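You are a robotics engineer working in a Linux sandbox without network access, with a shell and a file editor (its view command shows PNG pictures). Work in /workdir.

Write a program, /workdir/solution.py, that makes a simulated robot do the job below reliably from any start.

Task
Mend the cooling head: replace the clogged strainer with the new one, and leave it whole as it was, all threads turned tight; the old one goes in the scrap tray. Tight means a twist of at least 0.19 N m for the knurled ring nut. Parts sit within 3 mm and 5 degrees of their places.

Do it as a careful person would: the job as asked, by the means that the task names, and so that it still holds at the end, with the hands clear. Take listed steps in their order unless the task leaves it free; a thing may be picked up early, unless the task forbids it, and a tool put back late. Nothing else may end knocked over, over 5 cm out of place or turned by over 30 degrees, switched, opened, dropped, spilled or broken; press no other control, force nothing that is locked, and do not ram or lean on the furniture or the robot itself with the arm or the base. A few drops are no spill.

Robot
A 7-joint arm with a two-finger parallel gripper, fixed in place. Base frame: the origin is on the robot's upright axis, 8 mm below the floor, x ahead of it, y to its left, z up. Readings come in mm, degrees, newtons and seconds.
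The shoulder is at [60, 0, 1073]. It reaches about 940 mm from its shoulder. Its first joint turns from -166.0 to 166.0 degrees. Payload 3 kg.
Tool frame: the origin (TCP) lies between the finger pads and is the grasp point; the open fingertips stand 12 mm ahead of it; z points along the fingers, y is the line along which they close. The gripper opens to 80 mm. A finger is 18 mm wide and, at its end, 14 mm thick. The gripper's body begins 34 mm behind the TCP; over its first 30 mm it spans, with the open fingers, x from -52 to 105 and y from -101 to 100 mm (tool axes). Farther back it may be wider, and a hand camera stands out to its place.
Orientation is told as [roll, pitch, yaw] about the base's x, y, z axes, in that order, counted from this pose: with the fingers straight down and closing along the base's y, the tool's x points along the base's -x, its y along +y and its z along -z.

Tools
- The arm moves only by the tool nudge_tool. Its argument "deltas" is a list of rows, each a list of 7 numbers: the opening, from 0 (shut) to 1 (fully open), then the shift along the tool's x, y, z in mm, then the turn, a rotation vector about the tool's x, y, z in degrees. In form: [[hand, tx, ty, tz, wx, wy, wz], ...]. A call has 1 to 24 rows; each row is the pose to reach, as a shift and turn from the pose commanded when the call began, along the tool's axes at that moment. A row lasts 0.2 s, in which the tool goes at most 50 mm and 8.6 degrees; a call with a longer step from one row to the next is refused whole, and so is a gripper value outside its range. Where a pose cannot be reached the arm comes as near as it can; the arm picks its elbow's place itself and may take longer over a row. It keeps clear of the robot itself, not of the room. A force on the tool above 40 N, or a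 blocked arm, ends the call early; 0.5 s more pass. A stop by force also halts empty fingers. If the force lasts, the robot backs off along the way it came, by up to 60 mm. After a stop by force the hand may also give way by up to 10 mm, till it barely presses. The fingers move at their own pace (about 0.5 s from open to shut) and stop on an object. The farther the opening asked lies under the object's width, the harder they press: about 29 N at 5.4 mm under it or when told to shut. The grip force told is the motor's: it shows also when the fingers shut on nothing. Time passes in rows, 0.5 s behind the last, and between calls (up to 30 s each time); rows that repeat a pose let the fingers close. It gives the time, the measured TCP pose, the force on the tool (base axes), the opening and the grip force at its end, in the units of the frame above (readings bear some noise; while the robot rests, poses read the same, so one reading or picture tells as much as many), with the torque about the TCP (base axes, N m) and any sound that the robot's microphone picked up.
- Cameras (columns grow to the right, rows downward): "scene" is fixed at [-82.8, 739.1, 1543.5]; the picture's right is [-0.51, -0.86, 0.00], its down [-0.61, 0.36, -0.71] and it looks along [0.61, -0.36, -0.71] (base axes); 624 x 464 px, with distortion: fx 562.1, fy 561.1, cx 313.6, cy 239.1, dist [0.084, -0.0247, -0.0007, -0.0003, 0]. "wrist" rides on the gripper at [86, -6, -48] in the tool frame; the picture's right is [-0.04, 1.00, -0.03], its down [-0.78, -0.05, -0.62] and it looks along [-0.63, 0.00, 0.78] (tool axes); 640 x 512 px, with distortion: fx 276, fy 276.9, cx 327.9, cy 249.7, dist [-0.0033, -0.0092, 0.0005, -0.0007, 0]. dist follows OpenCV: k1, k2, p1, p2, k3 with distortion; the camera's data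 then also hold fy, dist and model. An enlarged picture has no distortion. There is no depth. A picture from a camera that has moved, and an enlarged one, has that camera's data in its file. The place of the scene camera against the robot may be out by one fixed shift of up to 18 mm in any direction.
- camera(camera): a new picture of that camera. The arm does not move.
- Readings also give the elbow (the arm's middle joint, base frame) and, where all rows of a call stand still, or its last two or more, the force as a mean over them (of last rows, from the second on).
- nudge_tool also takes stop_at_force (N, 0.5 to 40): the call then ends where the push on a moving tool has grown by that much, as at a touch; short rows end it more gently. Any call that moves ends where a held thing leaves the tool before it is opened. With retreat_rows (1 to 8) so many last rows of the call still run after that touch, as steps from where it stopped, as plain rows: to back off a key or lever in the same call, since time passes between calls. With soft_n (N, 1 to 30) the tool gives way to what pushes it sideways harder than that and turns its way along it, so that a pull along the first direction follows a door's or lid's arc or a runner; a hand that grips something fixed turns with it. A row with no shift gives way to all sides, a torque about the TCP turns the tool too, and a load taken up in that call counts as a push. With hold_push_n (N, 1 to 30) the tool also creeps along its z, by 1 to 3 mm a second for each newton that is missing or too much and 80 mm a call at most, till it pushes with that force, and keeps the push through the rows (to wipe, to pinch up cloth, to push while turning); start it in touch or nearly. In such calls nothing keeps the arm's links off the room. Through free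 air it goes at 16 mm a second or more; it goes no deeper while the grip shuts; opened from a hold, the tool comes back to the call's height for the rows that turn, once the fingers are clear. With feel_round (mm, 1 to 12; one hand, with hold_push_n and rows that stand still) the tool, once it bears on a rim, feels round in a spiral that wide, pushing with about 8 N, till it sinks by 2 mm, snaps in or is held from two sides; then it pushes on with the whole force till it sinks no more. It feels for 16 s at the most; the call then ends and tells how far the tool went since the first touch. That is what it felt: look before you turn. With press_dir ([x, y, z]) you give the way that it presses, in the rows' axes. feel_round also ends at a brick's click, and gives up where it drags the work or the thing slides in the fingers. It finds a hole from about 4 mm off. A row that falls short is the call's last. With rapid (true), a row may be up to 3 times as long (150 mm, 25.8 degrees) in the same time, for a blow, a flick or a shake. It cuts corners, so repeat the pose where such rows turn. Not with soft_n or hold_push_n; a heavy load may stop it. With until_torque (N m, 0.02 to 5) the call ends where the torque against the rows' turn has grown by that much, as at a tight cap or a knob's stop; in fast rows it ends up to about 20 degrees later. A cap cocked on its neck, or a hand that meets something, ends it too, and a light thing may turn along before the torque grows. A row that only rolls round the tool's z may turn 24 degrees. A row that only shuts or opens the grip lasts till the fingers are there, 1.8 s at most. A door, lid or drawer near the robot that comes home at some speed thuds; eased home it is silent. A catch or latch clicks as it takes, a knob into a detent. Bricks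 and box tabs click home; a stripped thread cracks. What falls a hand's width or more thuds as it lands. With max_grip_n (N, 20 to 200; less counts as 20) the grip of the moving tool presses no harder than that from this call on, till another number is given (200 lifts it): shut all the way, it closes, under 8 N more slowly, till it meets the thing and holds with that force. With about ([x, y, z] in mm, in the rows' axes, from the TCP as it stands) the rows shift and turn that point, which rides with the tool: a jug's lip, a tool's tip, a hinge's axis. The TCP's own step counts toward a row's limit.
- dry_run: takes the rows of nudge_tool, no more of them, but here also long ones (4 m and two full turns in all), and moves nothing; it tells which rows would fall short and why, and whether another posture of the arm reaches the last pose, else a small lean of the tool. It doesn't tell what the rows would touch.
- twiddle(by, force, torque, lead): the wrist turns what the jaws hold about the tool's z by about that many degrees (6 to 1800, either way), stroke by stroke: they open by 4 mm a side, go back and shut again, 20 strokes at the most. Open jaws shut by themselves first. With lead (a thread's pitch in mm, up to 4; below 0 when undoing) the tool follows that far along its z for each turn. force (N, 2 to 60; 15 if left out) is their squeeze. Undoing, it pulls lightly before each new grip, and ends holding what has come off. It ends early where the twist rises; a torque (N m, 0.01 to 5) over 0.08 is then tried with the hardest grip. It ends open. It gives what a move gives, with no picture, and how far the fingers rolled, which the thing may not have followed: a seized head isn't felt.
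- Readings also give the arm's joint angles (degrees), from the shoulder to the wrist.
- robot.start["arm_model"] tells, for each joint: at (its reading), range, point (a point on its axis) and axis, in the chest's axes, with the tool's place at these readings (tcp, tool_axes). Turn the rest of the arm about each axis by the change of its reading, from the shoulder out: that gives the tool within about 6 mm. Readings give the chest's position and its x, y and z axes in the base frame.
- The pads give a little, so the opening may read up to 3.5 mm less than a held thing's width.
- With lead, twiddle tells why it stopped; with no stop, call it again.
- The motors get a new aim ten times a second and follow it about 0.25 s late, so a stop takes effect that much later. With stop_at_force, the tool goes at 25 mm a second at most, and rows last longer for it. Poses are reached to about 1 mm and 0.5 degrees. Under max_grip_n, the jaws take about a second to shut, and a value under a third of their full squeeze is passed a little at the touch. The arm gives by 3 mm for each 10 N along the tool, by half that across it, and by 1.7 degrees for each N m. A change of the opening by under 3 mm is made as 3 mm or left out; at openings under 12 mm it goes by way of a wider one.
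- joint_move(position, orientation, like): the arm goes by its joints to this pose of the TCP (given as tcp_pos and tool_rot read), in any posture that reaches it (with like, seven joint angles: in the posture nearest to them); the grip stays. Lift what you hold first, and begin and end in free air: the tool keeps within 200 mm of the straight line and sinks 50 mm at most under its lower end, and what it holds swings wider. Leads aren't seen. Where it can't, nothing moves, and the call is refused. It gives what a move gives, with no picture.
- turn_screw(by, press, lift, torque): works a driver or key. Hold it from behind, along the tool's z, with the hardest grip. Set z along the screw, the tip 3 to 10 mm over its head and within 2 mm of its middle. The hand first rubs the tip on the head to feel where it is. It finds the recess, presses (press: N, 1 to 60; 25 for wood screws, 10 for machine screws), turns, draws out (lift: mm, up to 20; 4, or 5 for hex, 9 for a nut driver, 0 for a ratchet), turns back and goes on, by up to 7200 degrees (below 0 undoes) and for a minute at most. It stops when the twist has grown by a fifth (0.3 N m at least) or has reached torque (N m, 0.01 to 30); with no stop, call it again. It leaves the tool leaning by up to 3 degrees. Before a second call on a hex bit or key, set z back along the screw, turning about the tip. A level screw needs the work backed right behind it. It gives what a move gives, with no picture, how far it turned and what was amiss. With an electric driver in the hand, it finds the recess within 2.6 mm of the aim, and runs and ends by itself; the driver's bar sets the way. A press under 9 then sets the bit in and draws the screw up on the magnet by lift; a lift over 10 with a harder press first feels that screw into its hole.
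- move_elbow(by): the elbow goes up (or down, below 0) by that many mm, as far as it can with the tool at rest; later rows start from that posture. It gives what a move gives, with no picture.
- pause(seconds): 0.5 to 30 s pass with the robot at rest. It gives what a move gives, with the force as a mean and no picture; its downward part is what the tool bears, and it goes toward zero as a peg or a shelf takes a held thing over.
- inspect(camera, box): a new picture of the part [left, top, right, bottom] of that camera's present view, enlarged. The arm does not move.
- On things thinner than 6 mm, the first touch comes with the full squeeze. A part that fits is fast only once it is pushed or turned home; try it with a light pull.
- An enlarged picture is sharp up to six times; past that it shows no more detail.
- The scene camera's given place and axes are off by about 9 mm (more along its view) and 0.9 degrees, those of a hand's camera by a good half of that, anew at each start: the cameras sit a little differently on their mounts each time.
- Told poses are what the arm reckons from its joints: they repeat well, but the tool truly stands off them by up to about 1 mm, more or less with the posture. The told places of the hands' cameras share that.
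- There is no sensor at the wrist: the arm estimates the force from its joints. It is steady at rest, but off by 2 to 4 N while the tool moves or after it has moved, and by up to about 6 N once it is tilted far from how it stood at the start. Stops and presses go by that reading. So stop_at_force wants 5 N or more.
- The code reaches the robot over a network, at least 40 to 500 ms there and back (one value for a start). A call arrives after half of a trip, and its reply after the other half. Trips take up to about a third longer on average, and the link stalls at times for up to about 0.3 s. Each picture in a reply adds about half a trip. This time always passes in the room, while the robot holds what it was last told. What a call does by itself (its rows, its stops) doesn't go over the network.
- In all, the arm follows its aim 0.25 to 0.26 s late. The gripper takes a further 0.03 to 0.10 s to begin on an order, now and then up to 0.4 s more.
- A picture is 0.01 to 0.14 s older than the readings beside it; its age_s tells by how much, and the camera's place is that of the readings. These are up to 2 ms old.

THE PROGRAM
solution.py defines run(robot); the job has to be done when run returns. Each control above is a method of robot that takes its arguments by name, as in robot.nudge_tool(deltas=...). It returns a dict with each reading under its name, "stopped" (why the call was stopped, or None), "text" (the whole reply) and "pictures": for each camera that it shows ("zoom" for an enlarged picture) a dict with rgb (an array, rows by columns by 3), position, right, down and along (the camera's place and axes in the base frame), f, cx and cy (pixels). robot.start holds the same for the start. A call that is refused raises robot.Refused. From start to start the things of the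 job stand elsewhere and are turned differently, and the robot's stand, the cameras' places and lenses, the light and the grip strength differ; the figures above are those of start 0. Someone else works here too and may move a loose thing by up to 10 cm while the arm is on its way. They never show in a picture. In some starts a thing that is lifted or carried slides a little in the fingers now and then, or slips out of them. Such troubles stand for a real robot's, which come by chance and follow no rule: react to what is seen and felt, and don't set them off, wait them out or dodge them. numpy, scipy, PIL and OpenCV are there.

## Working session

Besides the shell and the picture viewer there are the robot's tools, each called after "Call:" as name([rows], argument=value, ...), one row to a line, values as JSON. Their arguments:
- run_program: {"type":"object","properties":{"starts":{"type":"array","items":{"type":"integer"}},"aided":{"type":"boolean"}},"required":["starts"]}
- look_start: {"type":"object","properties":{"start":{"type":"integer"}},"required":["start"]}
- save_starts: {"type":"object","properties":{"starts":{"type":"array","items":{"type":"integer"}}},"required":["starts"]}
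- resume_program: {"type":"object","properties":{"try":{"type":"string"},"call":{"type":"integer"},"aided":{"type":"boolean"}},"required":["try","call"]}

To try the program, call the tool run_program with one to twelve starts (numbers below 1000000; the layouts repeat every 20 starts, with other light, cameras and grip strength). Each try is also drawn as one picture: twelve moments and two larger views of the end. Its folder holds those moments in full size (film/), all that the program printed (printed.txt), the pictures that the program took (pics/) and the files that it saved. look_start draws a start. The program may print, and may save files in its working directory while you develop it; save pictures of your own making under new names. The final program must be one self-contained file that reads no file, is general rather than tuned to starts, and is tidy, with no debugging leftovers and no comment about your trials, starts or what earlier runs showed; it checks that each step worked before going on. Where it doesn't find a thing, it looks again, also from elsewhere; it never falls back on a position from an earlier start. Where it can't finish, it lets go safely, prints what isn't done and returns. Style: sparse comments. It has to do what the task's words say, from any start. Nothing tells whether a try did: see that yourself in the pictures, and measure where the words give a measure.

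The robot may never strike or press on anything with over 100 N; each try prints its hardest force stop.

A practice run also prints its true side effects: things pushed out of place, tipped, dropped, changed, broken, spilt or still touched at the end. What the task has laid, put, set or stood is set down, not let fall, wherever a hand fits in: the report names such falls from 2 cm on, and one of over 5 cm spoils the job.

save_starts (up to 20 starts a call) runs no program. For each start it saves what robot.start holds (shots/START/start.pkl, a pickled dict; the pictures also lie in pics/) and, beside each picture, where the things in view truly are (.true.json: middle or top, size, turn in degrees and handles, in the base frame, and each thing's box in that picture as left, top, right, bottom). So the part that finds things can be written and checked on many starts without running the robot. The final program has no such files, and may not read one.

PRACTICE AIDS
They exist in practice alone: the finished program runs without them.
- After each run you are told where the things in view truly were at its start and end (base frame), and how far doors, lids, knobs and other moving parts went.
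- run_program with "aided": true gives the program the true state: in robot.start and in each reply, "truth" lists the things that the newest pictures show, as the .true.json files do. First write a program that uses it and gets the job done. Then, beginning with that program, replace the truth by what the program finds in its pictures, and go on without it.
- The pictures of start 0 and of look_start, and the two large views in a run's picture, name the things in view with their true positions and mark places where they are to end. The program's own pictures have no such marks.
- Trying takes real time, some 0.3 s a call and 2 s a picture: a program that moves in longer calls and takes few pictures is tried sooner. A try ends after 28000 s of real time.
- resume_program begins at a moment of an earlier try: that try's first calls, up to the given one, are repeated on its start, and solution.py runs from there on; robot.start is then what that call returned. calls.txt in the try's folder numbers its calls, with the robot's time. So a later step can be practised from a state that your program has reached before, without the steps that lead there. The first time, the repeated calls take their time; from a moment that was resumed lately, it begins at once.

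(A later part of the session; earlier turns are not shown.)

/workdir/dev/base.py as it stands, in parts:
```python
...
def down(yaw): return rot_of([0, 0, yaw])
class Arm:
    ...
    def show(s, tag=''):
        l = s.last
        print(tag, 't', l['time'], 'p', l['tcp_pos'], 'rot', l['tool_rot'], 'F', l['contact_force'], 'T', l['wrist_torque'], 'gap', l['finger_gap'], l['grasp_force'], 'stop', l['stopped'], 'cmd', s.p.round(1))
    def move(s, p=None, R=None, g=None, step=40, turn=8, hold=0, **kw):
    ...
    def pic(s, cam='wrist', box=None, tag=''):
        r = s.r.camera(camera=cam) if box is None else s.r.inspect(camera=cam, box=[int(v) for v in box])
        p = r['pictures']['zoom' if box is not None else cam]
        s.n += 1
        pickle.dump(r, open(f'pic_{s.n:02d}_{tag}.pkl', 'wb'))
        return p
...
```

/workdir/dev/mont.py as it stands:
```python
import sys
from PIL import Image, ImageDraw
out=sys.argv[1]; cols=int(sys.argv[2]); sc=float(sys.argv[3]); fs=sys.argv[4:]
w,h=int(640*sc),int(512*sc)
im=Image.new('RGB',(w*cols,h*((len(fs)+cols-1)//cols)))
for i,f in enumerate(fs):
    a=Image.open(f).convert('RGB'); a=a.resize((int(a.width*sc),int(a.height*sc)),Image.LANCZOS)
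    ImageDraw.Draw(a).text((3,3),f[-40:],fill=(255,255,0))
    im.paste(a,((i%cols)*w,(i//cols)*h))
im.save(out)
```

View /workdir/runs/004_start6/film.png

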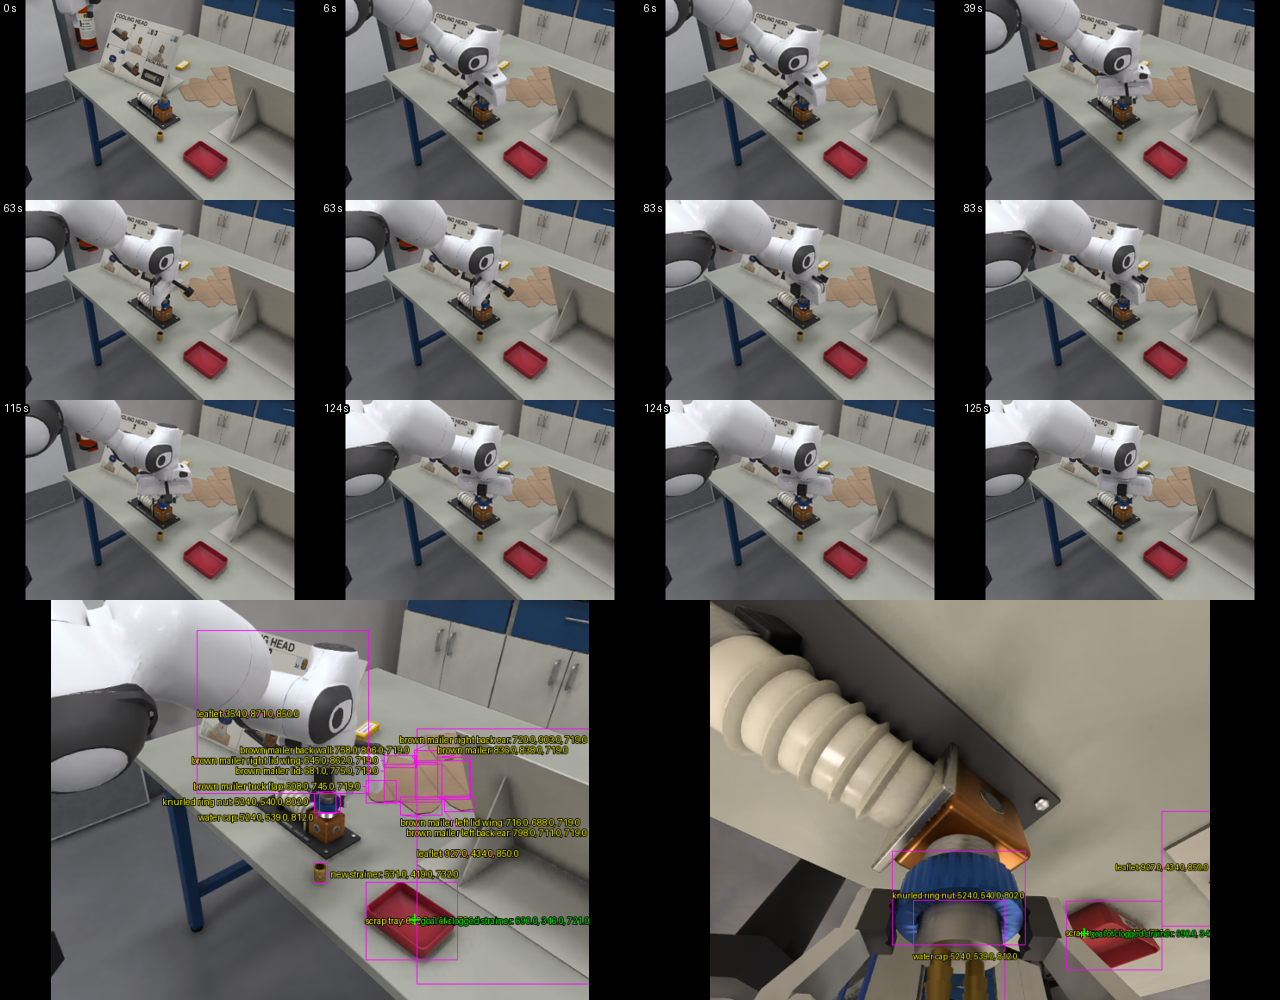

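```bash
cd /workdir && cat dev/base.py > solution.py; cat >> solution.py <<'EOF'
def run(robot):
    a = Arm(robot); a.g = 0
    nut = np.array([524., 539, 792]); yaw = 46; table = 717.4
    def tr():
        r = robot.inspect(camera='wrist', box=[200, 280, 460, 500]); print([(t['name'], t['centre'], t['size'], t['yaw'], t['tilt'], t['foot_top_z']) for t in r['truth'] if 'nut' in t['name'] or 'cap' in t['name'] or 'strainer' in t['name']])
    def sz():
        robot.inspect(camera='scene', box=[270, 170, 374, 270])
    a.move([524.5, 539, 815], down(-93), max_grip_n=40); a.show()
    a.move([524.5, 539, 875], step=10); a.show()
    a.move(R=down(-20)); a.move(R=down(yaw)); tr(); sz()
    p1 = np.array([610, 520, 0]); p2 = np.array([610, 440, 0])
    a.move(p1 + [0, 0, 875]); a.move(p1 + [0, 0, 745]); a.move(p1 + [0, 0, 728], step=2, stop_at_force=6); a.show('nut down')
    a.move(g=0.85, hold=2); a.move(p1 + [0, 0, 790]); a.pic('wrist', [220, 180, 430, 350])
    a.move(p1 + [0, 0, 875]); a.move([524, 539, 875]); a.pic('wrist', [220, 200, 430, 370])
    a.move([524, 539, 811], g=0.7, step=15); a.show(); tr()
    a.move(g=0, hold=3); a.show(); tr()
    for z in (812, 814, 817, 822, 835):
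        a.move([524, 539, z], step=2); a.show()
    a.move([524, 539, 865]); a.show(); tr(); sz()
    a.move(p2 + [0, 0, 865]); a.move(p2 + [0, 0, 750]); a.move(p2 + [0, 0, 730], step=2, stop_at_force=6); a.show('cap down')
    a.move(g=0.7, hold=2); a.move(p2 + [0, 0, 800]); a.pic('wrist', [220, 180, 430, 350])
    a.move(p2 + [0, 0, 850]); a.move([524, 539, 850]); a.pic('wrist', [240, 230, 410, 370]); tr(); sz()
EOF
```

```text
(no output)
```

Call:
resume_program(try="runs/004_start6", call=15, aided=true)

```text
start 6: the program ran to its end; ended at 179 s after 39 calls; force stops 9, the hardest at 54 N; side effects: none; picture: runs/005_start6/film.png
truly, at the start (base frame, mm): new strainer middle [531.0, 419.0, 732.0], turned 152.0 degrees; water cap middle [524.0, 539.0, 812.0], turned -39.0 degrees; knurled ring nut middle [524.0, 539.0, 792.0], turned -39.0 degrees; scrap tray top [690.0, 346.0, 721.0], turned 144.0 degrees
truly, at the end (base frame, mm): new strainer middle [531.0, 419.0, 732.0], turned 152.0 degrees; water cap middle [557.0, 648.0, 733.0], turned 170.0 degrees; knurled ring nut middle [467.0, 472.0, 725.0], turned 29.0 degrees; clogged strainer middle [524.0, 539.0, 793.0], turned -37.0 degrees; scrap tray top [690.0, 346.0, 721.0], turned 144.0 degrees; brown mailer tuck flap middle [608.0, 745.0, 719.0], turned to -0.0 degrees (shut 90.0, open 0.0); leaflet middle [354.0, 871.0, 850.0], turned -29.0 degrees; brown mailer lid middle [681.0, 775.0, 719.0], turned to -0.0 degrees (shut 90.0, open 0.0); brown mailer left lid wing middle [716.0, 688.0, 719.0], turned to 0.0 degrees (shut 90.0, open 0.0); brown mailer right lid wing middle [645.0, 862.0, 719.0], turned to 0.0 degrees (shut 90.0, open 0.0); brown mailer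 back wall middle [758.0, 806.0, 719.0], turned to -0.0 degrees (shut 90.0, open 0.0); brown mailer left back ear middle [798.0, 711.0, 719.0], turned to 0.0 degrees (shut 90.0, open 0.0); scrap tray middle [690.0, 346.0, 731.0], turned 144.0 degrees; yellow slide case middle [563.0, 1000.0, 727.0], turned -114.0 degrees; brown mailer right back ear middle [720.0, 903.0, 719.0], turned to 0.0 degrees (shut 90.0, open 0.0)
truly, parts that move: brown mailer tuck flap turns from 90 (shut) to 0 (open) degrees: -0 at the start, -0 to -0 on the way, -0 at the end; brown mailer left lid wing turns from 90 (shut) to 0 (open) degrees: 0 at the start, 0 to 0 on the way, 0 at the end; brown mailer lid turns from 90 (shut) to 0 (open) degrees: -0 at the start, -0 to -0 on the way, -0 at the end; brown mailer left back ear turns from 90 (shut) to 0 (open) degrees: 0 at the start, 0 to 0 on the way, 0 at the end; brown mailer right lid wing turns from 90 (shut) to 0 (open) degrees: 0 at the start, 0 to 0 on the way, 0 at the end; brown mailer back wall turns from 90 (shut) to 0 (open) degrees: -0 at the start, -0 to -0 on the way, -0 at the end; brown mailer left wall top turns from 90 (shut) to 0 (open) degrees: 0 at the start, 0 to 0 on the way, 0 at the end; brown mailer left inner wall turns from 90 (shut) to 0 (open) degrees: 0 at the start, 0 to 0 on the way, 0 at the end
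.4] gap 0.0 0.0 stop stopped in row 7: the force on the tool passed its limit at 45 N (the readings are from after the stop); the commanded pose is now the measured one cmd [501.1 504.3 780.7]
 t 156.2 p [501.5, 504.0, 780.5] rot [-4.8, -2.2, -72.6] F [-3.0, -7.3, 3.4] T [0.23, -0.16, -0.45] gap 0.0 0.1 stop stopped in row 9: the force on the tool passed its limit at 44 N (the readings are from after the stop); the commanded pose is now the measured one cmd [501.5 504.  780.5]
 t 158.9 p [502.7, 502.7, 779.2] rot [-5.5, -2.6, -72.9] F [-3.4, -7.8, 1.2] T [0.18, -0.09, -0.37] gap 0.0 0.1 stop stopped in row 9: the force on the tool passed its limit at 45 N (the readings are from after the stop); the commanded pose is now the measured one cmd [502.7 502.7 779.2]
 t 161.7 p [503.1, 502.3, 778.6] rot [-6.7, -3.6, -73.1] F [-2.6, -6.1, -1.3] T [0.11, 0.2, -0.36] gap 0.0 0.1 stop stopped in row 11: the force on the tool passed its limit at 45 N (the readings are from after the stop); the commanded pose is now the measured one cmd [503.1 502.3 778.6]
 t 164.8 p [503.7, 501.9, 779.6] rot [-8.3, -4.8, -73.2] F [-2.1, -6.2, -0.6] T [-0.13, 0.07, -0.14] gap 0.0 0.0 stop stopped in row 12: the force on the tool passed its limit at 44 N (the readings are from after the stop); the commanded pose is now the measured one cmd [503.7 501.9 779.6]
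 t 166.2 p [523.4, 538.8, 863.0] rot [-8.2, -4.5, -73.1] F [-1.0, -0.3, 0.8] T [-0.17, -0.15, -0.33] gap 0.0 0.1 stop None cmd [524. 539. 865.]
[('new strainer', [531.0, 419.0, 732.0], [22.0, 22.0, 30.0], 152.0, 0, [717.0, 748.0]), ('water cap', [524.0, 646.0, 733.0], [36.0, 36.0, 43.0], 9.0, 96, [706.0, 761.0]), ('knurled ring nut', [467.0, 472.0, 725.0], [49.0, 49.0, 15.0], 29.0, 0, [717.0, 732.0]), ('clogged strainer', [524.0, 539.0, 793.0], [22.0, 22.0, 30.0], -40.0, 0, [778.0, 808.0])]
cap down t 171.9 p [526.8, 534.9, 821.5] rot [-8.0, -4.6, -73.6] F [-0.3, -1.2, 2.2] T [0.17, -0.08, -0.48] gap 0.0 0.0 stop stopped in row 10: the force on the tool changed by as much as was asked; the commanded pose now lies on the row's line, as far along as the tool got cmd [526.8 534.9 821.5]
[('new strainer', [531.0, 419.0, 732.0], [22.0, 22.0, 30.0], 152.0, 0, [717.0, 748.0]), ('water cap', [557.0, 648.0, 733.0], [36.0, 36.0, 43.0], 170.0, 96, [706.0, 760.0]), ('knurled ring nut', [467.0, 472.0, 725.0], [49.0, 49.0, 15.0], 29.0, 0, [717.0, 732.0]), ('clogged strainer', [524.0, 539.0, 793.0], [22.0, 22.0, 30.0], -37.0, 0, [778.0, 808.0])]
```

```bash
cd /workdir && head -9 runs/005_start6/printed.txt | cut -c1-420; sed -n 15,30p runs/005_start6/calls.txt; ls runs/005_start6/pics/*.png; cd runs/005_start6/pics; python3 /workdir/dev/mont.py /tmp/a.png 4 0.7 *zoom.png
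```

```text
 t 125.7 p [524.3, 539.4, 814.9] rot [-0.1, -0.2, -92.9] F [0.3, -1.2, 0.3] T [0.3, -0.08, -0.17] gap 47.9 30.7 stop None cmd [524.5 539.  815. ]
 t 127.7 p [524.4, 538.8, 874.7] rot [-0.2, -0.1, -92.9] F [-0.6, -2.0, -1.3] T [0.11, 0.02, -0.02] gap 47.9 30.2 stop None cmd [524.5 539.  875. ]
[('new strainer', [531.0, 419.0, 732.0], [22.0, 22.0, 30.0], 152.0, 0, [717.0, 748.0]), ('water cap', [524.0, 540.0, 812.0], [36.0, 36.0, 43.0], -39.0, 0, [790.0, 833.0]), ('knurled ring nut', [524.0, 539.0, 865.0], [49.0, 49.0, 15.0], 30.0, 2, [857.0, 874.0])]
nut down t 135.9 p [470.9, 470.1, 742.6] rot [0.0, -0.2, -69.7] F [0.9, -1.5, 2.1] T [0.09, -0.12, -0.24] gap 47.6 30.5 stop stopped in row 4: the force on the tool changed by as much as was asked; the commanded pose now lies on the row's line, as far along as the tool got cmd [470.9 470.1 742.6]
 t 143.2 p [482.2, 476.8, 754.8] rot [-3.6, -1.7, -72.1] F [-0.6, -6.2, 0.6] T [0.15, 0.15, -0.46] gap 50.4 0.0 stop stopped in row 3: the force on the tool passed its limit at 54 N (the readings are from after the stop); the commanded pose is now the measured one cmd [482.2 476.8 754.8]
[('new strainer', [531.0, 419.0, 732.0], [22.0, 22.0, 30.0], 152.0, 0, [717.0, 748.0]), ('water cap', [524.0, 540.0, 812.0], [36.0, 36.0, 43.0], -39.0, 0, [790.0, 833.0]), ('knurled ring nut', [467.0, 472.0, 725.0], [49.0, 49.0, 15.0], 29.0, 0, [717.0, 732.0])]
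 t 145.5 p [483.0, 477.3, 753.9] rot [-3.6, -1.9, -71.9] F [-0.1, -0.7, 0.8] T [0.24, 0.05, -0.06] gap 0.0 24.3 stop None cmd [482.2 476.8 754.8]
[('new strainer', [531.0, 419.0, 732.0], [22.0, 22.0, 30.0], 152.0, 0, [717.0, 748.0]), ('water cap', [524.0, 540.0, 812.0], [36.0, 36.0, 43.0], -39.0, 0, [790.0, 833.0]), ('knurled ring nut', [467.0, 472.0, 725.0], [49.0, 49.0, 15.0], 29.0, 0, [717.0, 732.0])]
 t 153.6 p [501.1, 504.3, 780.7] rot [-3.8, -1.7, -72.4] F [-5.2, -7.4, 5.6] T [0.38, -0.03, -0.4] gap 0.0 0.0 stop stopped in row 7: the force on the tool passed its limit at 45 N (the readings are from after the stop); the commanded pose is now the measured one cmd [501.1 504.3 780.7]
15 124.6 s camera
16 125.7 s nudge_tool
17 127.7 s nudge_tool
18 129.6 s nudge_tool
19 130.5 s nudge_tool
20 130.8 s inspect
21 131.3 s inspect
22 132.8 s nudge_tool
23 134.4 s nudge_tool
24 135.9 s nudge_tool
25 137.5 s nudge_tool
26 138.7 s nudge_tool
27 139.0 s inspect
28 140.3 s nudge_tool
29 141.4 s nudge_tool
30 141.7 s inspect
runs/005_start6/pics/022_wrist.png
runs/005_start6/pics/028_zoom.png
runs/005_start6/pics/029_zoom.png
runs/005_start6/pics/036_zoom.png
runs/005_start6/pics/039_zoom.png
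runs/005_start6/pics/041_zoom.png
runs/005_start6/pics/044_zoom.png
runs/005_start6/pics/054_zoom.png
runs/005_start6/pics/055_zoom.png
runs/005_start6/pics/062_zoom.png
runs/005_start6/pics/065_zoom.png
runs/005_start6/pics/066_zoom.png
runs/005_start6/pics/067_zoom.png
```

View /tmp/a.png

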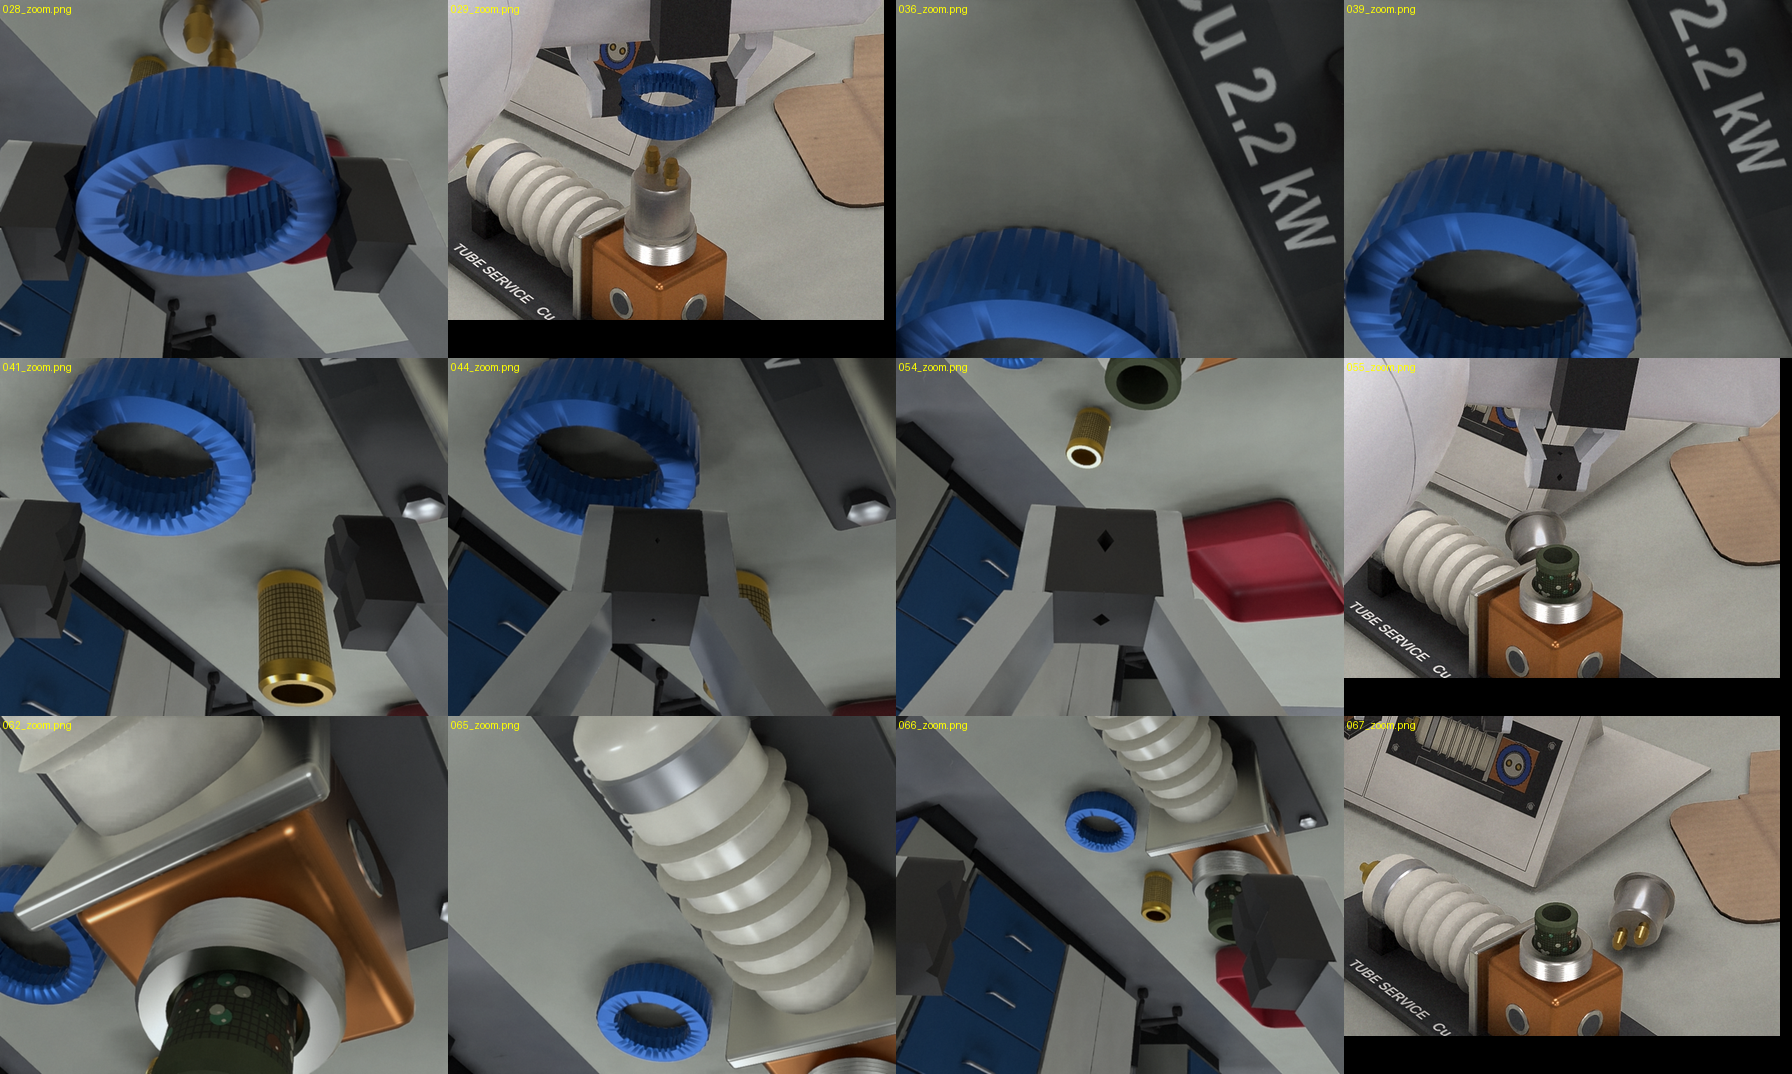

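```bash
cd /workdir && df -h . | tail -1; cat > dev/base.py <<'EOF'
import numpy as np, cv2, pickle
from scipy.spatial.transform import Rotation as Rot
R0 = np.diag([-1.0, 1.0, -1.0])
def rot_of(rpy): return Rot.from_euler('xyz', rpy, degrees=True).as_matrix() @ R0
def down(yaw): return rot_of([0, 0, yaw])
def wrap(a): return (a + 180) % 360 - 180
LOG = open('log.txt', 'w')
def log(*a): print(*a, file=LOG, flush=True)
class Abort(Exception): pass
class Arm:
    def __init__(s, robot):
        s.r = robot; s.last = robot.start
        s.sync(); s.g = min(1, robot.start['finger_gap']/80)
        s.n = 0
    def sync(s):
        s.p = np.array(s.last['tcp_pos'], float); s.R = rot_of(s.last['tool_rot'])
    def show(s, tag=''):
        l = s.last
        extra = [x for x in l['text'].split('\n') if x.split(':')[0] not in ('time','tcp_pos','tool_rot','contact_force','wrist_torque','finger_gap','grasp_force','joint angles','elbow','chest position','chest axes',"joints allow a turn about the tool's z of")]
        log(tag, 't', l['time'], 'p', l['tcp_pos'], 'err', (l['tcp_pos'] - s.p).round(1), 'rot', l['tool_rot'], 'F', l['contact_force'], 'T', l['wrist_torque'], 'gap', l['finger_gap'], l['grasp_force'], 'q7', l['joint angles'][6], extra)
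    def yaw(s):
        q = s.last['joint angles']; az = np.degrees(np.arctan2(s.p[1], s.p[0] - 60))
        y = np.degrees(np.arctan2(-s.R[1, 0], -s.R[0, 0])); g = az - q[6]
        return g + wrap(y - g)
    def path(s, poses, **kw):
        for k in range(0, len(poses), 24):
            part = poses[k:k + 24]
            rows = [[s.g, *(s.R.T @ (p - s.p)), *Rot.from_matrix(s.R.T @ R).as_rotvec(degrees=True)] for p, R in part]
            s.last = s.r.nudge_tool(deltas=[[float(v) for v in r] for r in rows], **kw)
            s.p, s.R = part[-1]
            off = np.linalg.norm(s.p - s.last['tcp_pos']); ang = np.degrees(Rot.from_matrix(s.R.T @ rot_of(s.last['tool_rot'])).magnitude())
            if s.last['stopped'] or off > 7 or ang > 3:
                s.show('STOP'); s.sync()
                if not kw.get('stop_at_force') or 'as was asked' not in (s.last['stopped'] or ''): raise Abort
                break
        return s.last
    def move(s, p=None, yaw=None, g=None, step=40, turn=8, hold=0, **kw):
        p = s.p if p is None else np.array(p, float)
        y0 = s.yaw(); yaw = y0 if yaw is None else yaw
        if abs(yaw - y0) > 170:
            s.move((p + s.p) / 2, (y0 + yaw) / 2, g, step, turn); y0 = s.yaw()
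        if g is not None: s.g = g
        tilt = Rot.from_matrix(down(y0).T @ s.R).as_rotvec()
        n = int(max(1, np.ceil(np.linalg.norm(p - s.p) / step), np.ceil(np.hypot(yaw - y0, np.degrees(np.linalg.norm(tilt))) / turn)))
        poses = [(s.p + (p - s.p) * i / n, down(y0 + (yaw - y0) * i / n) @ Rot.from_rotvec(tilt * (1 - i / n)).as_matrix()) for i in range(1, n + 1)]
        return s.path(poses + poses[-1:] * hold, **kw)
    def roll(s, by, turn=20, hold=0, **kw):
        n = int(np.ceil(abs(by) / turn))
        rows = [[s.g, 0, 0, 0, 0, 0, float(by * min(i, n) / n)] for i in range(1, n + 1 + hold)]
        s.last = s.r.nudge_tool(deltas=rows, **kw)
        s.R = s.R @ Rot.from_euler('z', by, degrees=True).as_matrix()
        if s.last['stopped']: s.sync()
        return s.last
    def pic(s, cam='wrist', box=None, tag=''):
        r = s.r.camera(camera=cam) if box is None else s.r.inspect(camera=cam, box=[int(v) for v in box])
        p = r['pictures']['zoom' if box is not None else cam]
        s.n += 1
        d = dict(p); d['png'] = cv2.imencode('.png', d.pop('rgb'))[1]; d['truth'] = r.get('truth'); d['state'] = {k: v for k, v in s.last.items() if k not in ('pictures', 'text', 'truth')}
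        pickle.dump(d, open(f'pic_{s.n:02d}_{tag}.pkl', 'wb'))
        s.truth = r.get('truth', [])
        log('   pic', s.n, tag, [(t['name'][:5], t['centre'], t['yaw'], t['tilt']) for t in s.truth if 'ring nut' in t['name'] or 'water cap' in t['name'] or 'strainer' in t['name']])
        return p
    def cam(s):
        c = dict(s.r.start['pictures']['wrist']); Rs = rot_of(s.r.start['tool_rot']); M = rot_of(s.last['tool_rot']) @ Rs.T
        c['position'] = s.last['tcp_pos'] + M @ (c['position'] - s.r.start['tcp_pos'])
        for k in ('right', 'down', 'along'): c[k] = M @ c[k]
        return c
    def zoom(s, P, rad, tag=''):
        c = s.cam(); uv = project(c, np.array(P) + rad * np.vstack([np.eye(3), -np.eye(3)]))
        m = (uv.min(0) + uv.max(0)) / 2; h = max(43, *((uv.max(0) - uv.min(0)) / 2 / [1.25, 1])); h = np.array([1.25, 1]) * min(h, 255)
        m = np.clip(m, h, [640, 512] - h)
        return s.pic('wrist', [*(m - h), *(m + h)], tag)
    def true(s, name):
        for t in s.truth:
            if t['name'] == name: return t
def project(c, P):
    P = np.atleast_2d(P) - c['position']
    x = P @ c['right'] / (P @ c['along']); y = P @ c['down'] / (P @ c['along'])
    k1, k2, p1, p2, k3 = c.get('dist', [0] * 5) if c.get('dist') is not None else [0]*5
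    r2 = x * x + y * y; k = 1 + k1 * r2 + k2 * r2 ** 2 + k3 * r2 ** 3
    xd = x * k + 2 * p1 * x * y + p2 * (r2 + 2 * x * x); yd = y * k + p1 * (r2 + 2 * y * y) + 2 * p2 * x * y
    return np.stack([c['cx'] + c['f'] * xd, c['cy'] + c.get('fy', c['f']) * yd], -1)
def truth(r, name):
    for t in r.get('truth', []):
        if t['name'] == name: return t
EOF
cat dev/base.py > solution.py; cat >> solution.py <<'EOF'
def run(robot):
    a = Arm(robot)
    T = truth(robot.start, 'knurled ring nut'); nut = np.array(T['centre']); top = T['foot_top_z'][1]
    az = np.degrees(np.arctan2(nut[1], nut[0] - 60))
    at = lambda z: np.array([nut[0], nut[1], z])
    a.move(at(top + 60), az); a.show()
    a.move(at(top + 17), g=0.48, step=15, hold=1); a.show()
    a.move(at(top + 8), step=1, stop_at_force=5); a.show('touch')
    a.move(hold=3); a.show('rest')
    a.move(at(top + 15), step=3, hold=2); a.show('up')
    for z in (13, 12, 11, 10, 9):
        a.move(at(top + z), hold=2); a.show('step')
    a.move(at(top + 15), step=3, hold=2); a.show('up')
    a.move(g=0.8, yaw=az - 70)
    z = top + 2.5
    a.move(at(z), step=5, stop_at_force=8); a.show('low')
    a.move(g=0, hold=2); a.show('grip')
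    for i in range(4):
        a.roll(-1, hold=1); a.show('undo1')
    for i in range(3):
        a.roll(-12, turn=3, hold=1); a.show('undo12')
    for i in range(24):
        a.roll(3, turn=3, hold=1); a.show('do3')
        if i % 6 == 5: a.zoom(nut, 40)
EOF
```

```text
/dev/vda        252G  1.5G   80G   2% /
```

Call:
run_program(starts=[6], aided=true)

```text
start 6: the program ran to its end; ended at 64 s after 49 calls; force stops 0; side effects: ts nut is still touched; picture: runs/006_start6/film.png
truly, at the start (base frame, mm): new strainer middle [531.0, 419.0, 732.0], turned 152.0 degrees; water cap middle [524.0, 539.0, 812.0], turned -39.0 degrees; knurled ring nut middle [524.0, 539.0, 792.0], turned -39.0 degrees; scrap tray top [690.0, 346.0, 721.0], turned 144.0 degrees
truly, at the end (base frame, mm): new strainer middle [531.0, 419.0, 732.0], turned 152.0 degrees; water cap middle [524.0, 539.0, 812.0], turned -39.0 degrees; knurled ring nut middle [524.0, 539.0, 792.0], turned -39.0 degrees; scrap tray top [690.0, 346.0, 721.0], turned 144.0 degrees; brown mailer tuck flap middle [608.0, 745.0, 719.0], turned to -0.0 degrees (shut 90.0, open 0.0); brown mailer left lid wing middle [716.0, 688.0, 719.0], turned to 0.0 degrees (shut 90.0, open 0.0); scrap tray middle [690.0, 346.0, 731.0], turned 144.0 degrees; brown mailer lid middle [681.0, 775.0, 719.0], turned to -0.0 degrees (shut 90.0, open 0.0); brown mailer left back ear middle [798.0, 711.0, 719.0], turned to 0.0 degrees (shut 90.0, open 0.0); brown mailer right lid wing middle [645.0, 862.0, 719.0], turned to 0.0 degrees (shut 90.0, open 0.0); brown mailer back wall middle [758.0, 806.0, 719.0], turned to -0.0 degrees (shut 90.0, open 0.0); leaflet middle [354.0, 871.0, 850.0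], turned -29.0 degrees; leaflet middle [927.0, 434.0, 850.0], turned 141.0 degrees; brown mailer right back ear middle [720.0, 903.0, 719.0], turned to 0.0 degrees (shut 90.0, open 0.0); brown mailer middle [836.0, 838.0, 719.0], turned 112.0 degrees
truly, parts that move: brown mailer tuck flap turns from 90 (shut) to 0 (open) degrees: -0 at the start, -0 to -0 on the way, -0 at the end; brown mailer left lid wing turns from 90 (shut) to 0 (open) degrees: 0 at the start, 0 to 0 on the way, 0 at the end; brown mailer lid turns from 90 (shut) to 0 (open) degrees: -0 at the start, -0 to -0 on the way, -0 at the end; brown mailer left back ear turns from 90 (shut) to 0 (open) degrees: 0 at the start, 0 to 0 on the way, 0 at the end; brown mailer right lid wing turns from 90 (shut) to 0 (open) degrees: 0 at the start, 0 to 0 on the way, 0 at the end; brown mailer back wall turns from 90 (shut) to 0 (open) degrees: -0 at the start, -0 to -0 on the way, -0 at the end; brown mailer left wall top turns from 90 (shut) to 0 (open) degrees: 0 at the start, 0 to 0 on the way, 0 at the end; brown mailer left inner wall turns from 90 (shut) to 0 (open) degrees: 0 at the start, 0 to 0 on the way, 0 at the end
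```

```bash
cd /workdir && cut -c1-260 runs/006_start6/log.txt
```

```text
 t 2.5 p [524.2, 539.2, 860.3] err [0.2 0.2 0.3] rot [0.1, 0.4, 49.3] F [-2.6, -0.8, 1.0] T [0.03, -0.17, -0.29] gap 80.1 0.1 q7 0.5 []
 t 4.1 p [524.0, 539.0, 817.0] err [0. 0. 0.] rot [0.0, 0.3, 49.1] F [-0.3, -0.8, -0.5] T [0.28, 0.15, -0.27] gap 38.1 0.0 q7 0.8 []
STOP t 6.3 p [524.1, 539.2, 812.2] err [0.1 0.2 4.2] rot [0.0, 0.3, 49.1] F [0.0, 0.1, 2.0] T [-0.07, 0.05, -0.34] gap 38.1 0.1 q7 0.8 ["stopped in row 7: the force on the tool changed by as much as was asked; the commanded pose now lies on the row's line, as 
touch t 6.3 p [524.1, 539.2, 812.2] err [0. 0. 0.] rot [0.0, 0.3, 49.1] F [0.0, 0.1, 2.0] T [-0.07, 0.05, -0.34] gap 38.1 0.1 q7 0.8 ["stopped in row 7: the force on the tool changed by as much as was asked; the commanded pose now lies on the row's line, as fa
rest t 7.8 p [524.0, 539.1, 812.2] err [-0.1 -0.1  0. ] rot [0.1, -0.4, 49.1] F [-0.1, -1.1, 1.8] T [0.21, 0.08, -0.17] gap 38.1 0.1 q7 0.7 ['mean force: [-0.05, -0.98, 1.76]']
up t 9.2 p [523.6, 539.0, 814.9] err [-0.4  0.  -0.1] rot [0.1, -0.4, 49.1] F [-0.1, -1.0, 0.6] T [0.19, -0.23, -0.37] gap 38.1 0.1 q7 0.7 ['mean force: [-0.11, -1.03, 0.75]']
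step t 10.6 p [523.8, 539.0, 813.0] err [-0.2  0.   0. ] rot [0.1, -0.4, 49.1] F [0.0, -1.1, 0.5] T [0.19, -0.12, -0.33] gap 38.1 0.1 q7 0.8 ['mean force: [0.06, -1.14, 0.37]']
step t 12.0 p [523.8, 539.0, 812.1] err [-0.2  0.   0.1] rot [0.1, -0.4, 49.1] F [-0.2, -1.6, 0.9] T [0.14, -0.14, -0.26] gap 38.1 0.0 q7 0.8 ['mean force: [-0.18, -1.51, 0.83]']
step t 13.4 p [523.8, 539.0, 812.1] err [-0.2  0.   1.1] rot [0.0, -0.4, 49.1] F [-0.3, -1.6, 2.9] T [0.07, -0.16, -0.28] gap 38.1 0.0 q7 0.8 ['mean force: [-0.4, -1.74, 2.74]']
step t 14.8 p [523.8, 539.0, 812.0] err [-0.2  0.   2. ] rot [0.0, -0.4, 49.1] F [-1.0, -2.2, 4.8] T [0.04, -0.16, -0.28] gap 38.1 0.1 q7 0.9 ['mean force: [-0.87, -2.23, 4.86]']
step t 16.2 p [523.9, 539.1, 812.0] err [-0.1  0.1  3. ] rot [-0.1, -0.4, 49.1] F [-1.4, -2.7, 6.5] T [0.01, -0.16, -0.28] gap 38.1 0.0 q7 0.9 ['mean force: [-1.38, -2.81, 6.66]']
up t 17.8 p [523.6, 538.7, 815.3] err [-0.4 -0.3  0.3] rot [0.1, -0.4, 49.1] F [0.2, -1.5, 0.0] T [0.0, -0.06, -0.31] gap 38.1 0.1 q7 0.8 ['mean force: [0.08, -1.54, 0.05]']
low t 21.8 p [524.2, 538.5, 802.3] err [ 0.2 -0.5 -0.2] rot [0.2, -0.1, -20.6] F [-0.2, -0.5, 1.9] T [0.13, -0.01, -0.29] gap 64.4 0.0 q7 63.6 []
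grip t 23.4 p [523.9, 539.2, 802.4] err [-0.1  0.2 -0.1] rot [0.2, -0.2, -20.7] F [-0.6, -0.5, 1.3] T [0.13, 0.02, -0.16] gap 47.2 31.0 q7 63.7 ['mean force: [-0.6, -0.18, 1.46]']
undo1 t 24.5 p [523.9, 539.2, 802.4] err [-0.1  0.2 -0.1] rot [0.2, -0.1, -20.3] F [-1.0, -0.4, 1.7] T [0.03, 0.09, -0.44] gap 47.2 31.0 q7 63.4 []
undo1 t 25.7 p [523.9, 539.2, 802.4] err [-0.1  0.2 -0.1] rot [0.2, -0.1, -19.3] F [0.0, -0.7, 1.1] T [0.06, 0.08, -0.59] gap 47.2 31.1 q7 62.5 []
undo1 t 26.9 p [523.9, 539.1, 802.4] err [-0.1  0.1 -0.1] rot [0.2, -0.1, -18.1] F [-0.4, -0.8, 0.7] T [0.26, -0.02, -0.64] gap 47.2 31.0 q7 61.5 []
undo1 t 28.1 p [523.9, 539.1, 802.4] err [-0.1  0.1 -0.1] rot [0.2, -0.1, -17.1] F [-0.4, -0.6, 0.9] T [0.15, -0.06, -0.72] gap 47.2 31.1 q7 60.6 []
undo12 t 29.9 p [523.8, 538.8, 802.5] err [-0.2 -0.2  0. ] rot [0.2, -0.1, -4.9] F [0.3, -0.9, 1.0] T [0.1, 0.1, -0.5] gap 47.2 31.5 q7 49.6 []
undo12 t 31.7 p [523.8, 538.3, 802.7] err [-0.2 -0.7  0.2] rot [0.2, -0.1, 7.5] F [-0.3, -1.0, 0.3] T [0.11, 0.03, -0.16] gap 47.2 31.1 q7 38.6 []
undo12 t 33.5 p [523.9, 538.0, 802.7] err [-0.1 -1.   0.2] rot [0.1, -0.1, 19.5] F [-0.9, -2.7, 1.0] T [-0.09, 0.01, -0.41] gap 47.2 30.5 q7 27.9 []
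do3 t 34.7 p [524.0, 538.1, 802.7] err [ 0.  -0.9  0.2] rot [0.1, 0.0, 16.3] F [-0.3, -3.5, 1.1] T [0.09, -0.27, -0.26] gap 47.2 30.9 q7 30.8 []
do3 t 35.9 p [524.1, 538.2, 802.7] err [ 0.1 -0.8  0.2] rot [0.1, 0.0, 13.6] F [0.1, -3.7, 0.9] T [0.01, 0.14, -0.23] gap 47.2 30.8 q7 33.2 []
do3 t 37.0 p [524.2, 538.3, 802.7] err [ 0.2 -0.7  0.2] rot [0.1, -0.4, 10.5] F [0.3, -3.5, 0.0] T [0.14, 0.24, -0.13] gap 47.2 30.7 q7 36.2 []
do3 t 38.2 p [524.6, 538.5, 802.4] err [ 0.6 -0.5 -0.1] rot [0.1, -0.4, 7.6] F [-0.9, -4.0, 0.2] T [0.22, -0.05, -0.16] gap 47.2 29.7 q7 38.8 []
do3 t 39.4 p [524.6, 538.5, 802.4] err [ 0.6 -0.5 -0.1] rot [0.1, -0.4, 4.7] F [2.2, -2.6, -0.3] T [-0.09, 0.06, -0.25] gap 47.2 29.6 q7 41.4 []
do3 t 40.6 p [524.6, 538.5, 802.4] err [ 0.6 -0.5 -0.1] rot [0.2, -0.2, 1.5] F [2.4, -0.4, 1.3] T [0.17, 0.07, -0.21] gap 46.9 29.7 q7 44.2 []
   pic 1  [('new s', [531.0, 419.0, 732.0], 152.0, 0), ('water', [524.0, 539.0, 812.0], -39.0, 0), ('knurl', [524.0, 539.0, 792.0], -15.0, 0)]
do3 t 42.3 p [524.6, 538.6, 802.4] err [ 0.6 -0.4 -0.1] rot [0.2, -0.3, -1.3] F [1.7, 0.0, 1.6] T [0.12, 0.02, -0.02] gap 46.9 30.3 q7 46.7 []
do3 t 43.6 p [524.6, 538.6, 802.4] err [ 0.6 -0.4 -0.1] rot [0.2, -0.3, -4.2] F [1.3, 0.2, 1.4] T [0.03, -0.08, -0.14] gap 46.9 29.7 q7 49.3 []
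do3 t 44.8 p [524.6, 538.7, 802.4] err [ 0.6 -0.3 -0.1] rot [0.3, -0.4, -7.2] F [1.5, -0.8, 0.4] T [-0.08, -0.04, -0.06] gap 46.9 29.7 q7 52.0 []
do3 t 46.0 p [524.6, 538.7, 802.4] err [ 0.6 -0.3 -0.1] rot [0.2, -0.2, -10.0] F [2.6, -0.2, -0.3] T [0.01, 0.05, 0.17] gap 46.9 30.1 q7 54.5 []
do3 t 47.2 p [524.6, 538.7, 802.4] err [ 0.6 -0.3 -0.1] rot [0.3, -0.3, -13.1] F [3.4, 0.1, 1.4] T [0.1, 0.01, -0.01] gap 46.9 30.3 q7 57.3 []
do3 t 48.4 p [524.5, 538.8, 802.3] err [ 0.5 -0.2 -0.2] rot [0.4, -0.3, -15.9] F [3.5, -0.8, 0.1] T [0.06, 0.0, -0.06] gap 46.9 29.8 q7 59.9 []
   pic 2  [('new s', [531.0, 419.0, 732.0], 152.0, 0), ('water', [524.0, 539.0, 812.0], -39.0, 0), ('knurl', [524.0, 539.0, 792.0], -32.0, 0)]
do3 t 50.0 p [524.5, 538.9, 802.4] err [ 0.5 -0.1 -0.1] rot [0.4, -0.1, -19.0] F [3.5, -1.3, 0.8] T [0.11, -0.08, 0.05] gap 46.9 30.0 q7 62.5 []
do3 t 51.2 p [524.5, 538.9, 802.4] err [ 0.5 -0.1 -0.1] rot [0.4, -0.2, -21.7] F [2.0, -0.2, 0.2] T [0.09, -0.16, 0.04] gap 46.9 29.7 q7 64.2 []
do3 t 52.5 p [524.3, 539.1, 802.4] err [ 0.3  0.1 -0.1] rot [0.5, -0.2, -24.3] F [2.8, 0.6, -0.1] T [-0.03, -0.01, 0.39] gap 46.9 29.9 q7 66.5 []
do3 t 53.8 p [523.3, 539.6, 802.5] err [-0.7  0.6  0. ] rot [0.4, -0.2, -27.1] F [-1.5, -0.9, 0.4] T [0.04, 0.0, 0.55] gap 47.2 30.1 q7 69.2 []
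do3 t 55.0 p [524.1, 539.5, 802.6] err [0.1 0.5 0.1] rot [0.3, 0.0, -30.4] F [-1.0, 1.3, 0.1] T [0.1, 0.1, 0.24] gap 47.6 31.4 q7 72.0 []
do3 t 56.2 p [524.6, 539.2, 802.6] err [0.6 0.2 0.1] rot [0.2, -0.1, -33.7] F [0.1, 1.3, -0.4] T [-0.02, -0.03, 0.37] gap 47.9 31.2 q7 75.0 []
   pic 3  [('new s', [531.0, 419.0, 732.0], 152.0, 0), ('water', [524.0, 539.0, 812.0], -39.0, 0), ('knurl', [524.0, 539.0, 792.0], -39.0, 0)]
do3 t 57.8 p [524.3, 539.5, 802.7] err [0.3 0.5 0.2] rot [0.2, -0.1, -36.9] F [-0.9, -0.6, -0.4] T [0.11, -0.06, 0.37] gap 48.3 31.2 q7 77.9 []
do3 t 59.1 p [524.0, 539.8, 802.7] err [0.  0.8 0.2] rot [0.2, -0.1, -39.6] F [0.3, 1.2, -0.9] T [0.03, -0.03, 0.23] gap 48.3 30.6 q7 80.5 []
do3 t 60.3 p [524.4, 539.6, 802.7] err [0.4 0.6 0.2] rot [0.2, -0.2, -43.0] F [2.8, 3.7, -0.4] T [0.19, 0.06, 0.09] gap 48.3 30.9 q7 83.6 []
do3 t 61.5 p [524.4, 539.7, 802.8] err [0.4 0.7 0.3] rot [0.4, 0.1, -46.2] F [-1.1, 0.7, -0.4] T [0.07, -0.09, -0.04] gap 47.9 31.1 q7 86.2 []
do3 t 62.7 p [524.4, 539.8, 802.9] err [0.4 0.8 0.4] rot [0.5, 0.1, -49.5] F [0.6, 1.7, -0.2] T [0.04, -0.12, -0.14] gap 47.6 30.9 q7 89.2 []
do3 t 63.9 p [524.5, 539.7, 803.0] err [0.5 0.7 0.5] rot [0.6, 0.1, -52.2] F [2.3, 4.2, -0.2] T [0.12, -0.14, -0.25] gap 47.2 30.6 q7 91.7 []
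   pic 4  [('new s', [531.0, 419.0, 732.0], 152.0, 0), ('water', [524.0, 539.0, 812.0], -39.0, 0), ('knurl', [524.0, 539.0, 792.0], -39.0, 0)]
```

```bash
cd /workdir && python3 -c "
import json,pickle
import numpy as np
for s in range(20):
    d=pickle.load(open(f'shots/{s}/start.pkl','rb'))
    t={}
    for x in json.load(open(f'shots/{s}/pics/000_scene.true.json'))['things']: t.setdefault(x['name'],x)
    n=t['knurled ring nut']; c=np.array(n['centre']); y=np.radians(n['yaw']); M=np.array([[np.cos(y),np.sin(y)],[-np.sin(y),np.cos(y)]])
    w=d['pictures']['wrist']
    az=np.degrees(np.arctan2(c[1],c[0]-60))
    print(s,'r',round(np.hypot(c[0]-60,c[1])),'headyaw+90-az',round(n['yaw']+90-az),'str',(M@(t['new strainer']['centre']-c)[:2]).round(),'tray',(M@(t['scrap tray']['top']-c)[:2]).round(),'robot',(M@([60,0]-c[:2])).round(),'cam',(w['position']-d['tcp_pos']).round(),w['along'].round(2),w['f'],w['dist'][:2], 'nut top-table',n['foot_top_z'][1]-t['new strainer']['foot_top_z'][0], n['size'][0])
"
```

```text
0 r 671 headyaw+90-az 5 str [67. 66.] tray [138. -49.] robot [ -55. -669.] cam [-85.  -7.  48.] [ 0.62 -0.   -0.78] 276.0 [-0.0033 -0.0092] nut top-table 81.0 48.0
1 r 636 headyaw+90-az 12 str [ 85. -83.] tray [271.  -0.] robot [-128. -622.] cam [-94.  -1.  49.] [ 0.59 -0.03 -0.8 ] 258.1 [ 0.0002 -0.0081] nut top-table 85.0 51.0
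2 r 683 headyaw+90-az 10 str [143.  45.] tray [241.  -3.] robot [-115. -673.] cam [-89.  -4.  49.] [ 0.63  0.07 -0.78] 237.2 [ 0.0324 -0.0095] nut top-table 82.0 49.0
3 r 707 headyaw+90-az 7 str [84. 62.] tray [219. -41.] robot [ -89. -701.] cam [-89.  -6.  43.] [ 0.57 -0.02 -0.82] 209.9 [ 0.0425 -0.005 ] nut top-table 83.0 49.0
4 r 598 headyaw+90-az 4 str [115.  52.] tray [261. -29.] robot [ -39. -597.] cam [-90.   0.  45.] [ 0.53  0.06 -0.84] 287.5 [ 0.0418 -0.0322] nut top-table 84.0 50.0
5 r 707 headyaw+90-az 9 str [79. 67.] tray [155. -53.] robot [-105. -699.] cam [-82.   4.  44.] [ 0.59 -0.05 -0.81] 280.9 [ 0.0315 -0.0236] nut top-table 85.0 50.0
6 r 711 headyaw+90-az 2 str [ 81. -89.] tray [250. -46.] robot [ -21. -711.] cam [-84.   1.  46.] [ 0.52  0.03 -0.85] 265.1 [-0.0282  0.003 ] nut top-table 83.0 49.0
7 r 628 headyaw+90-az 15 str [-13. -85.] tray [256. -22.] robot [-161. -607.] cam [-90.   2.  45.] [ 0.56  0.04 -0.83] 265.9 [-0.0305  0.0134] nut top-table 85.0 51.0
8 r 684 headyaw+90-az 13 str [150.  33.] tray [250.  -7.] robot [-152. -667.] cam [-90.   4.  44.] [ 0.53  0.04 -0.85] 243.1 [-0.0108  0.0087] nut top-table 81.0 48.0
9 r 600 headyaw+90-az 12 str [  87. -103.] tray [203. -40.] robot [-122. -588.] cam [-94.  -6.  49.] [ 0.53  0.05 -0.85] 243.5 [-0.0191  0.0043] nut top-table 84.0 51.0
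10 r 690 headyaw+90-az 8 str [ 88. -88.] tray [178. -85.] robot [ -91. -684.] cam [-86.  -8.  47.] [ 0.55 -0.03 -0.83] 241.3 [ 0.0432 -0.0156] nut top-table 86.0 52.0
11 r 647 headyaw+90-az 6 str [102.   7.] tray [192. -58.] robot [ -62. -644.] cam [-85.  -6.  49.] [ 0.63 -0.05 -0.78] 259.2 [-0.0263  0.0108] nut top-table 83.0 49.0
12 r 597 headyaw+90-az 12 str [145.  26.] tray [212. -83.] robot [-126. -584.] cam [-86.   2.  47.] [ 0.5   0.02 -0.86] 213.9 [ 0.027  -0.0011] nut top-table 87.0 52.0
13 r 575 headyaw+90-az 12 str [69. -3.] tray [237.  -0.] robot [-115. -564.] cam [-84.  -0.  47.] [ 0.6   0.05 -0.8 ] 261.1 [ 0.0387 -0.012 ] nut top-table 87.0 52.0
14 r 621 headyaw+90-az 13 str [139. -98.] tray [229. -59.] robot [-139. -605.] cam [-87.   1.  47.] [ 0.62  0.02 -0.78] 274.2 [ 0.0379 -0.0202] nut top-table 86.0 52.0
15 r 694 headyaw+90-az 16 str [102.   6.] tray [222. -23.] robot [-197. -666.] cam [-90.  -7.  47.] [ 0.49 -0.02 -0.87] 298.6 [-0.0219 -0.0051] nut top-table 86.0 51.0
16 r 638 headyaw+90-az 9 str [ 155. -103.] tray [288. -10.] robot [-104. -629.] cam [-84.   3.  45.] [ 0.58  0.03 -0.82] 235.0 [-0.0132  0.0041] nut top-table 81.0 48.0
17 r 643 headyaw+90-az 10 str [ 63. -86.] tray [174. -33.] robot [-112. -634.] cam [-89.   2.  44.] [ 0.61 -0.05 -0.79] 223.6 [ 0.0459 -0.0037] nut top-table 87.0 52.0
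18 r 689 headyaw+90-az 1 str [-33. -74.] tray [196. -61.] robot [ -16. -689.] cam [-93.   1.  46.] [ 0.49  0.03 -0.87] 245.3 [-0.0116 -0.0041] nut top-table 83.0 49.0
19 r 666 headyaw+90-az 17 str [222.  -2.] tray [128. -67.] robot [-198. -636.] cam [-89.  -0.  50.] [ 0.5   0.02 -0.86] 224.1 [ 0.0234 -0.0026] nut top-table 82.0 48.0
```

Call:
save_starts(starts=[20,21,22,23,24,25,26,27,28,29,30,31,32,33,34,35,36,37,38,39])

```text
shots/20: start.pkl, pics/000_scene.true.json, pics/000_wrist.true.json
shots/21: start.pkl, pics/000_scene.true.json, pics/000_wrist.true.json
shots/22: start.pkl, pics/000_scene.true.json, pics/000_wrist.true.json
shots/23: start.pkl, pics/000_scene.true.json, pics/000_wrist.true.json
shots/24: start.pkl, pics/000_scene.true.json, pics/000_wrist.true.json
shots/25: start.pkl, pics/000_scene.true.json, pics/000_wrist.true.json
shots/26: start.pkl, pics/000_scene.true.json, pics/000_wrist.true.json
shots/27: start.pkl, pics/000_scene.true.json, pics/000_wrist.true.json
shots/28: start.pkl, pics/000_scene.true.json, pics/000_wrist.true.json
shots/29: start.pkl, pics/000_scene.true.json, pics/000_wrist.true.json
shots/30: start.pkl, pics/000_scene.true.json, pics/000_wrist.true.json
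shots/31: start.pkl, pics/000_scene.true.json, pics/000_wrist.true.json
shots/32: start.pkl, pics/000_scene.true.json, pics/000_wrist.true.json
shots/33: start.pkl, pics/000_scene.true.json, pics/000_wrist.true.json
shots/34: start.pkl, pics/000_scene.true.json, pics/000_wrist.true.json
shots/35: start.pkl, pics/000_scene.true.json, pics/000_wrist.true.json
shots/36: start.pkl, pics/000_scene.true.json, pics/000_wrist.true.json
shots/37: start.pkl, pics/000_scene.true.json, pics/000_wrist.true.json
shots/38: start.pkl, pics/000_scene.true.json, pics/000_wrist.true.json
shots/39: start.pkl, pics/000_scene.true.json, pics/000_wrist.true.json
```

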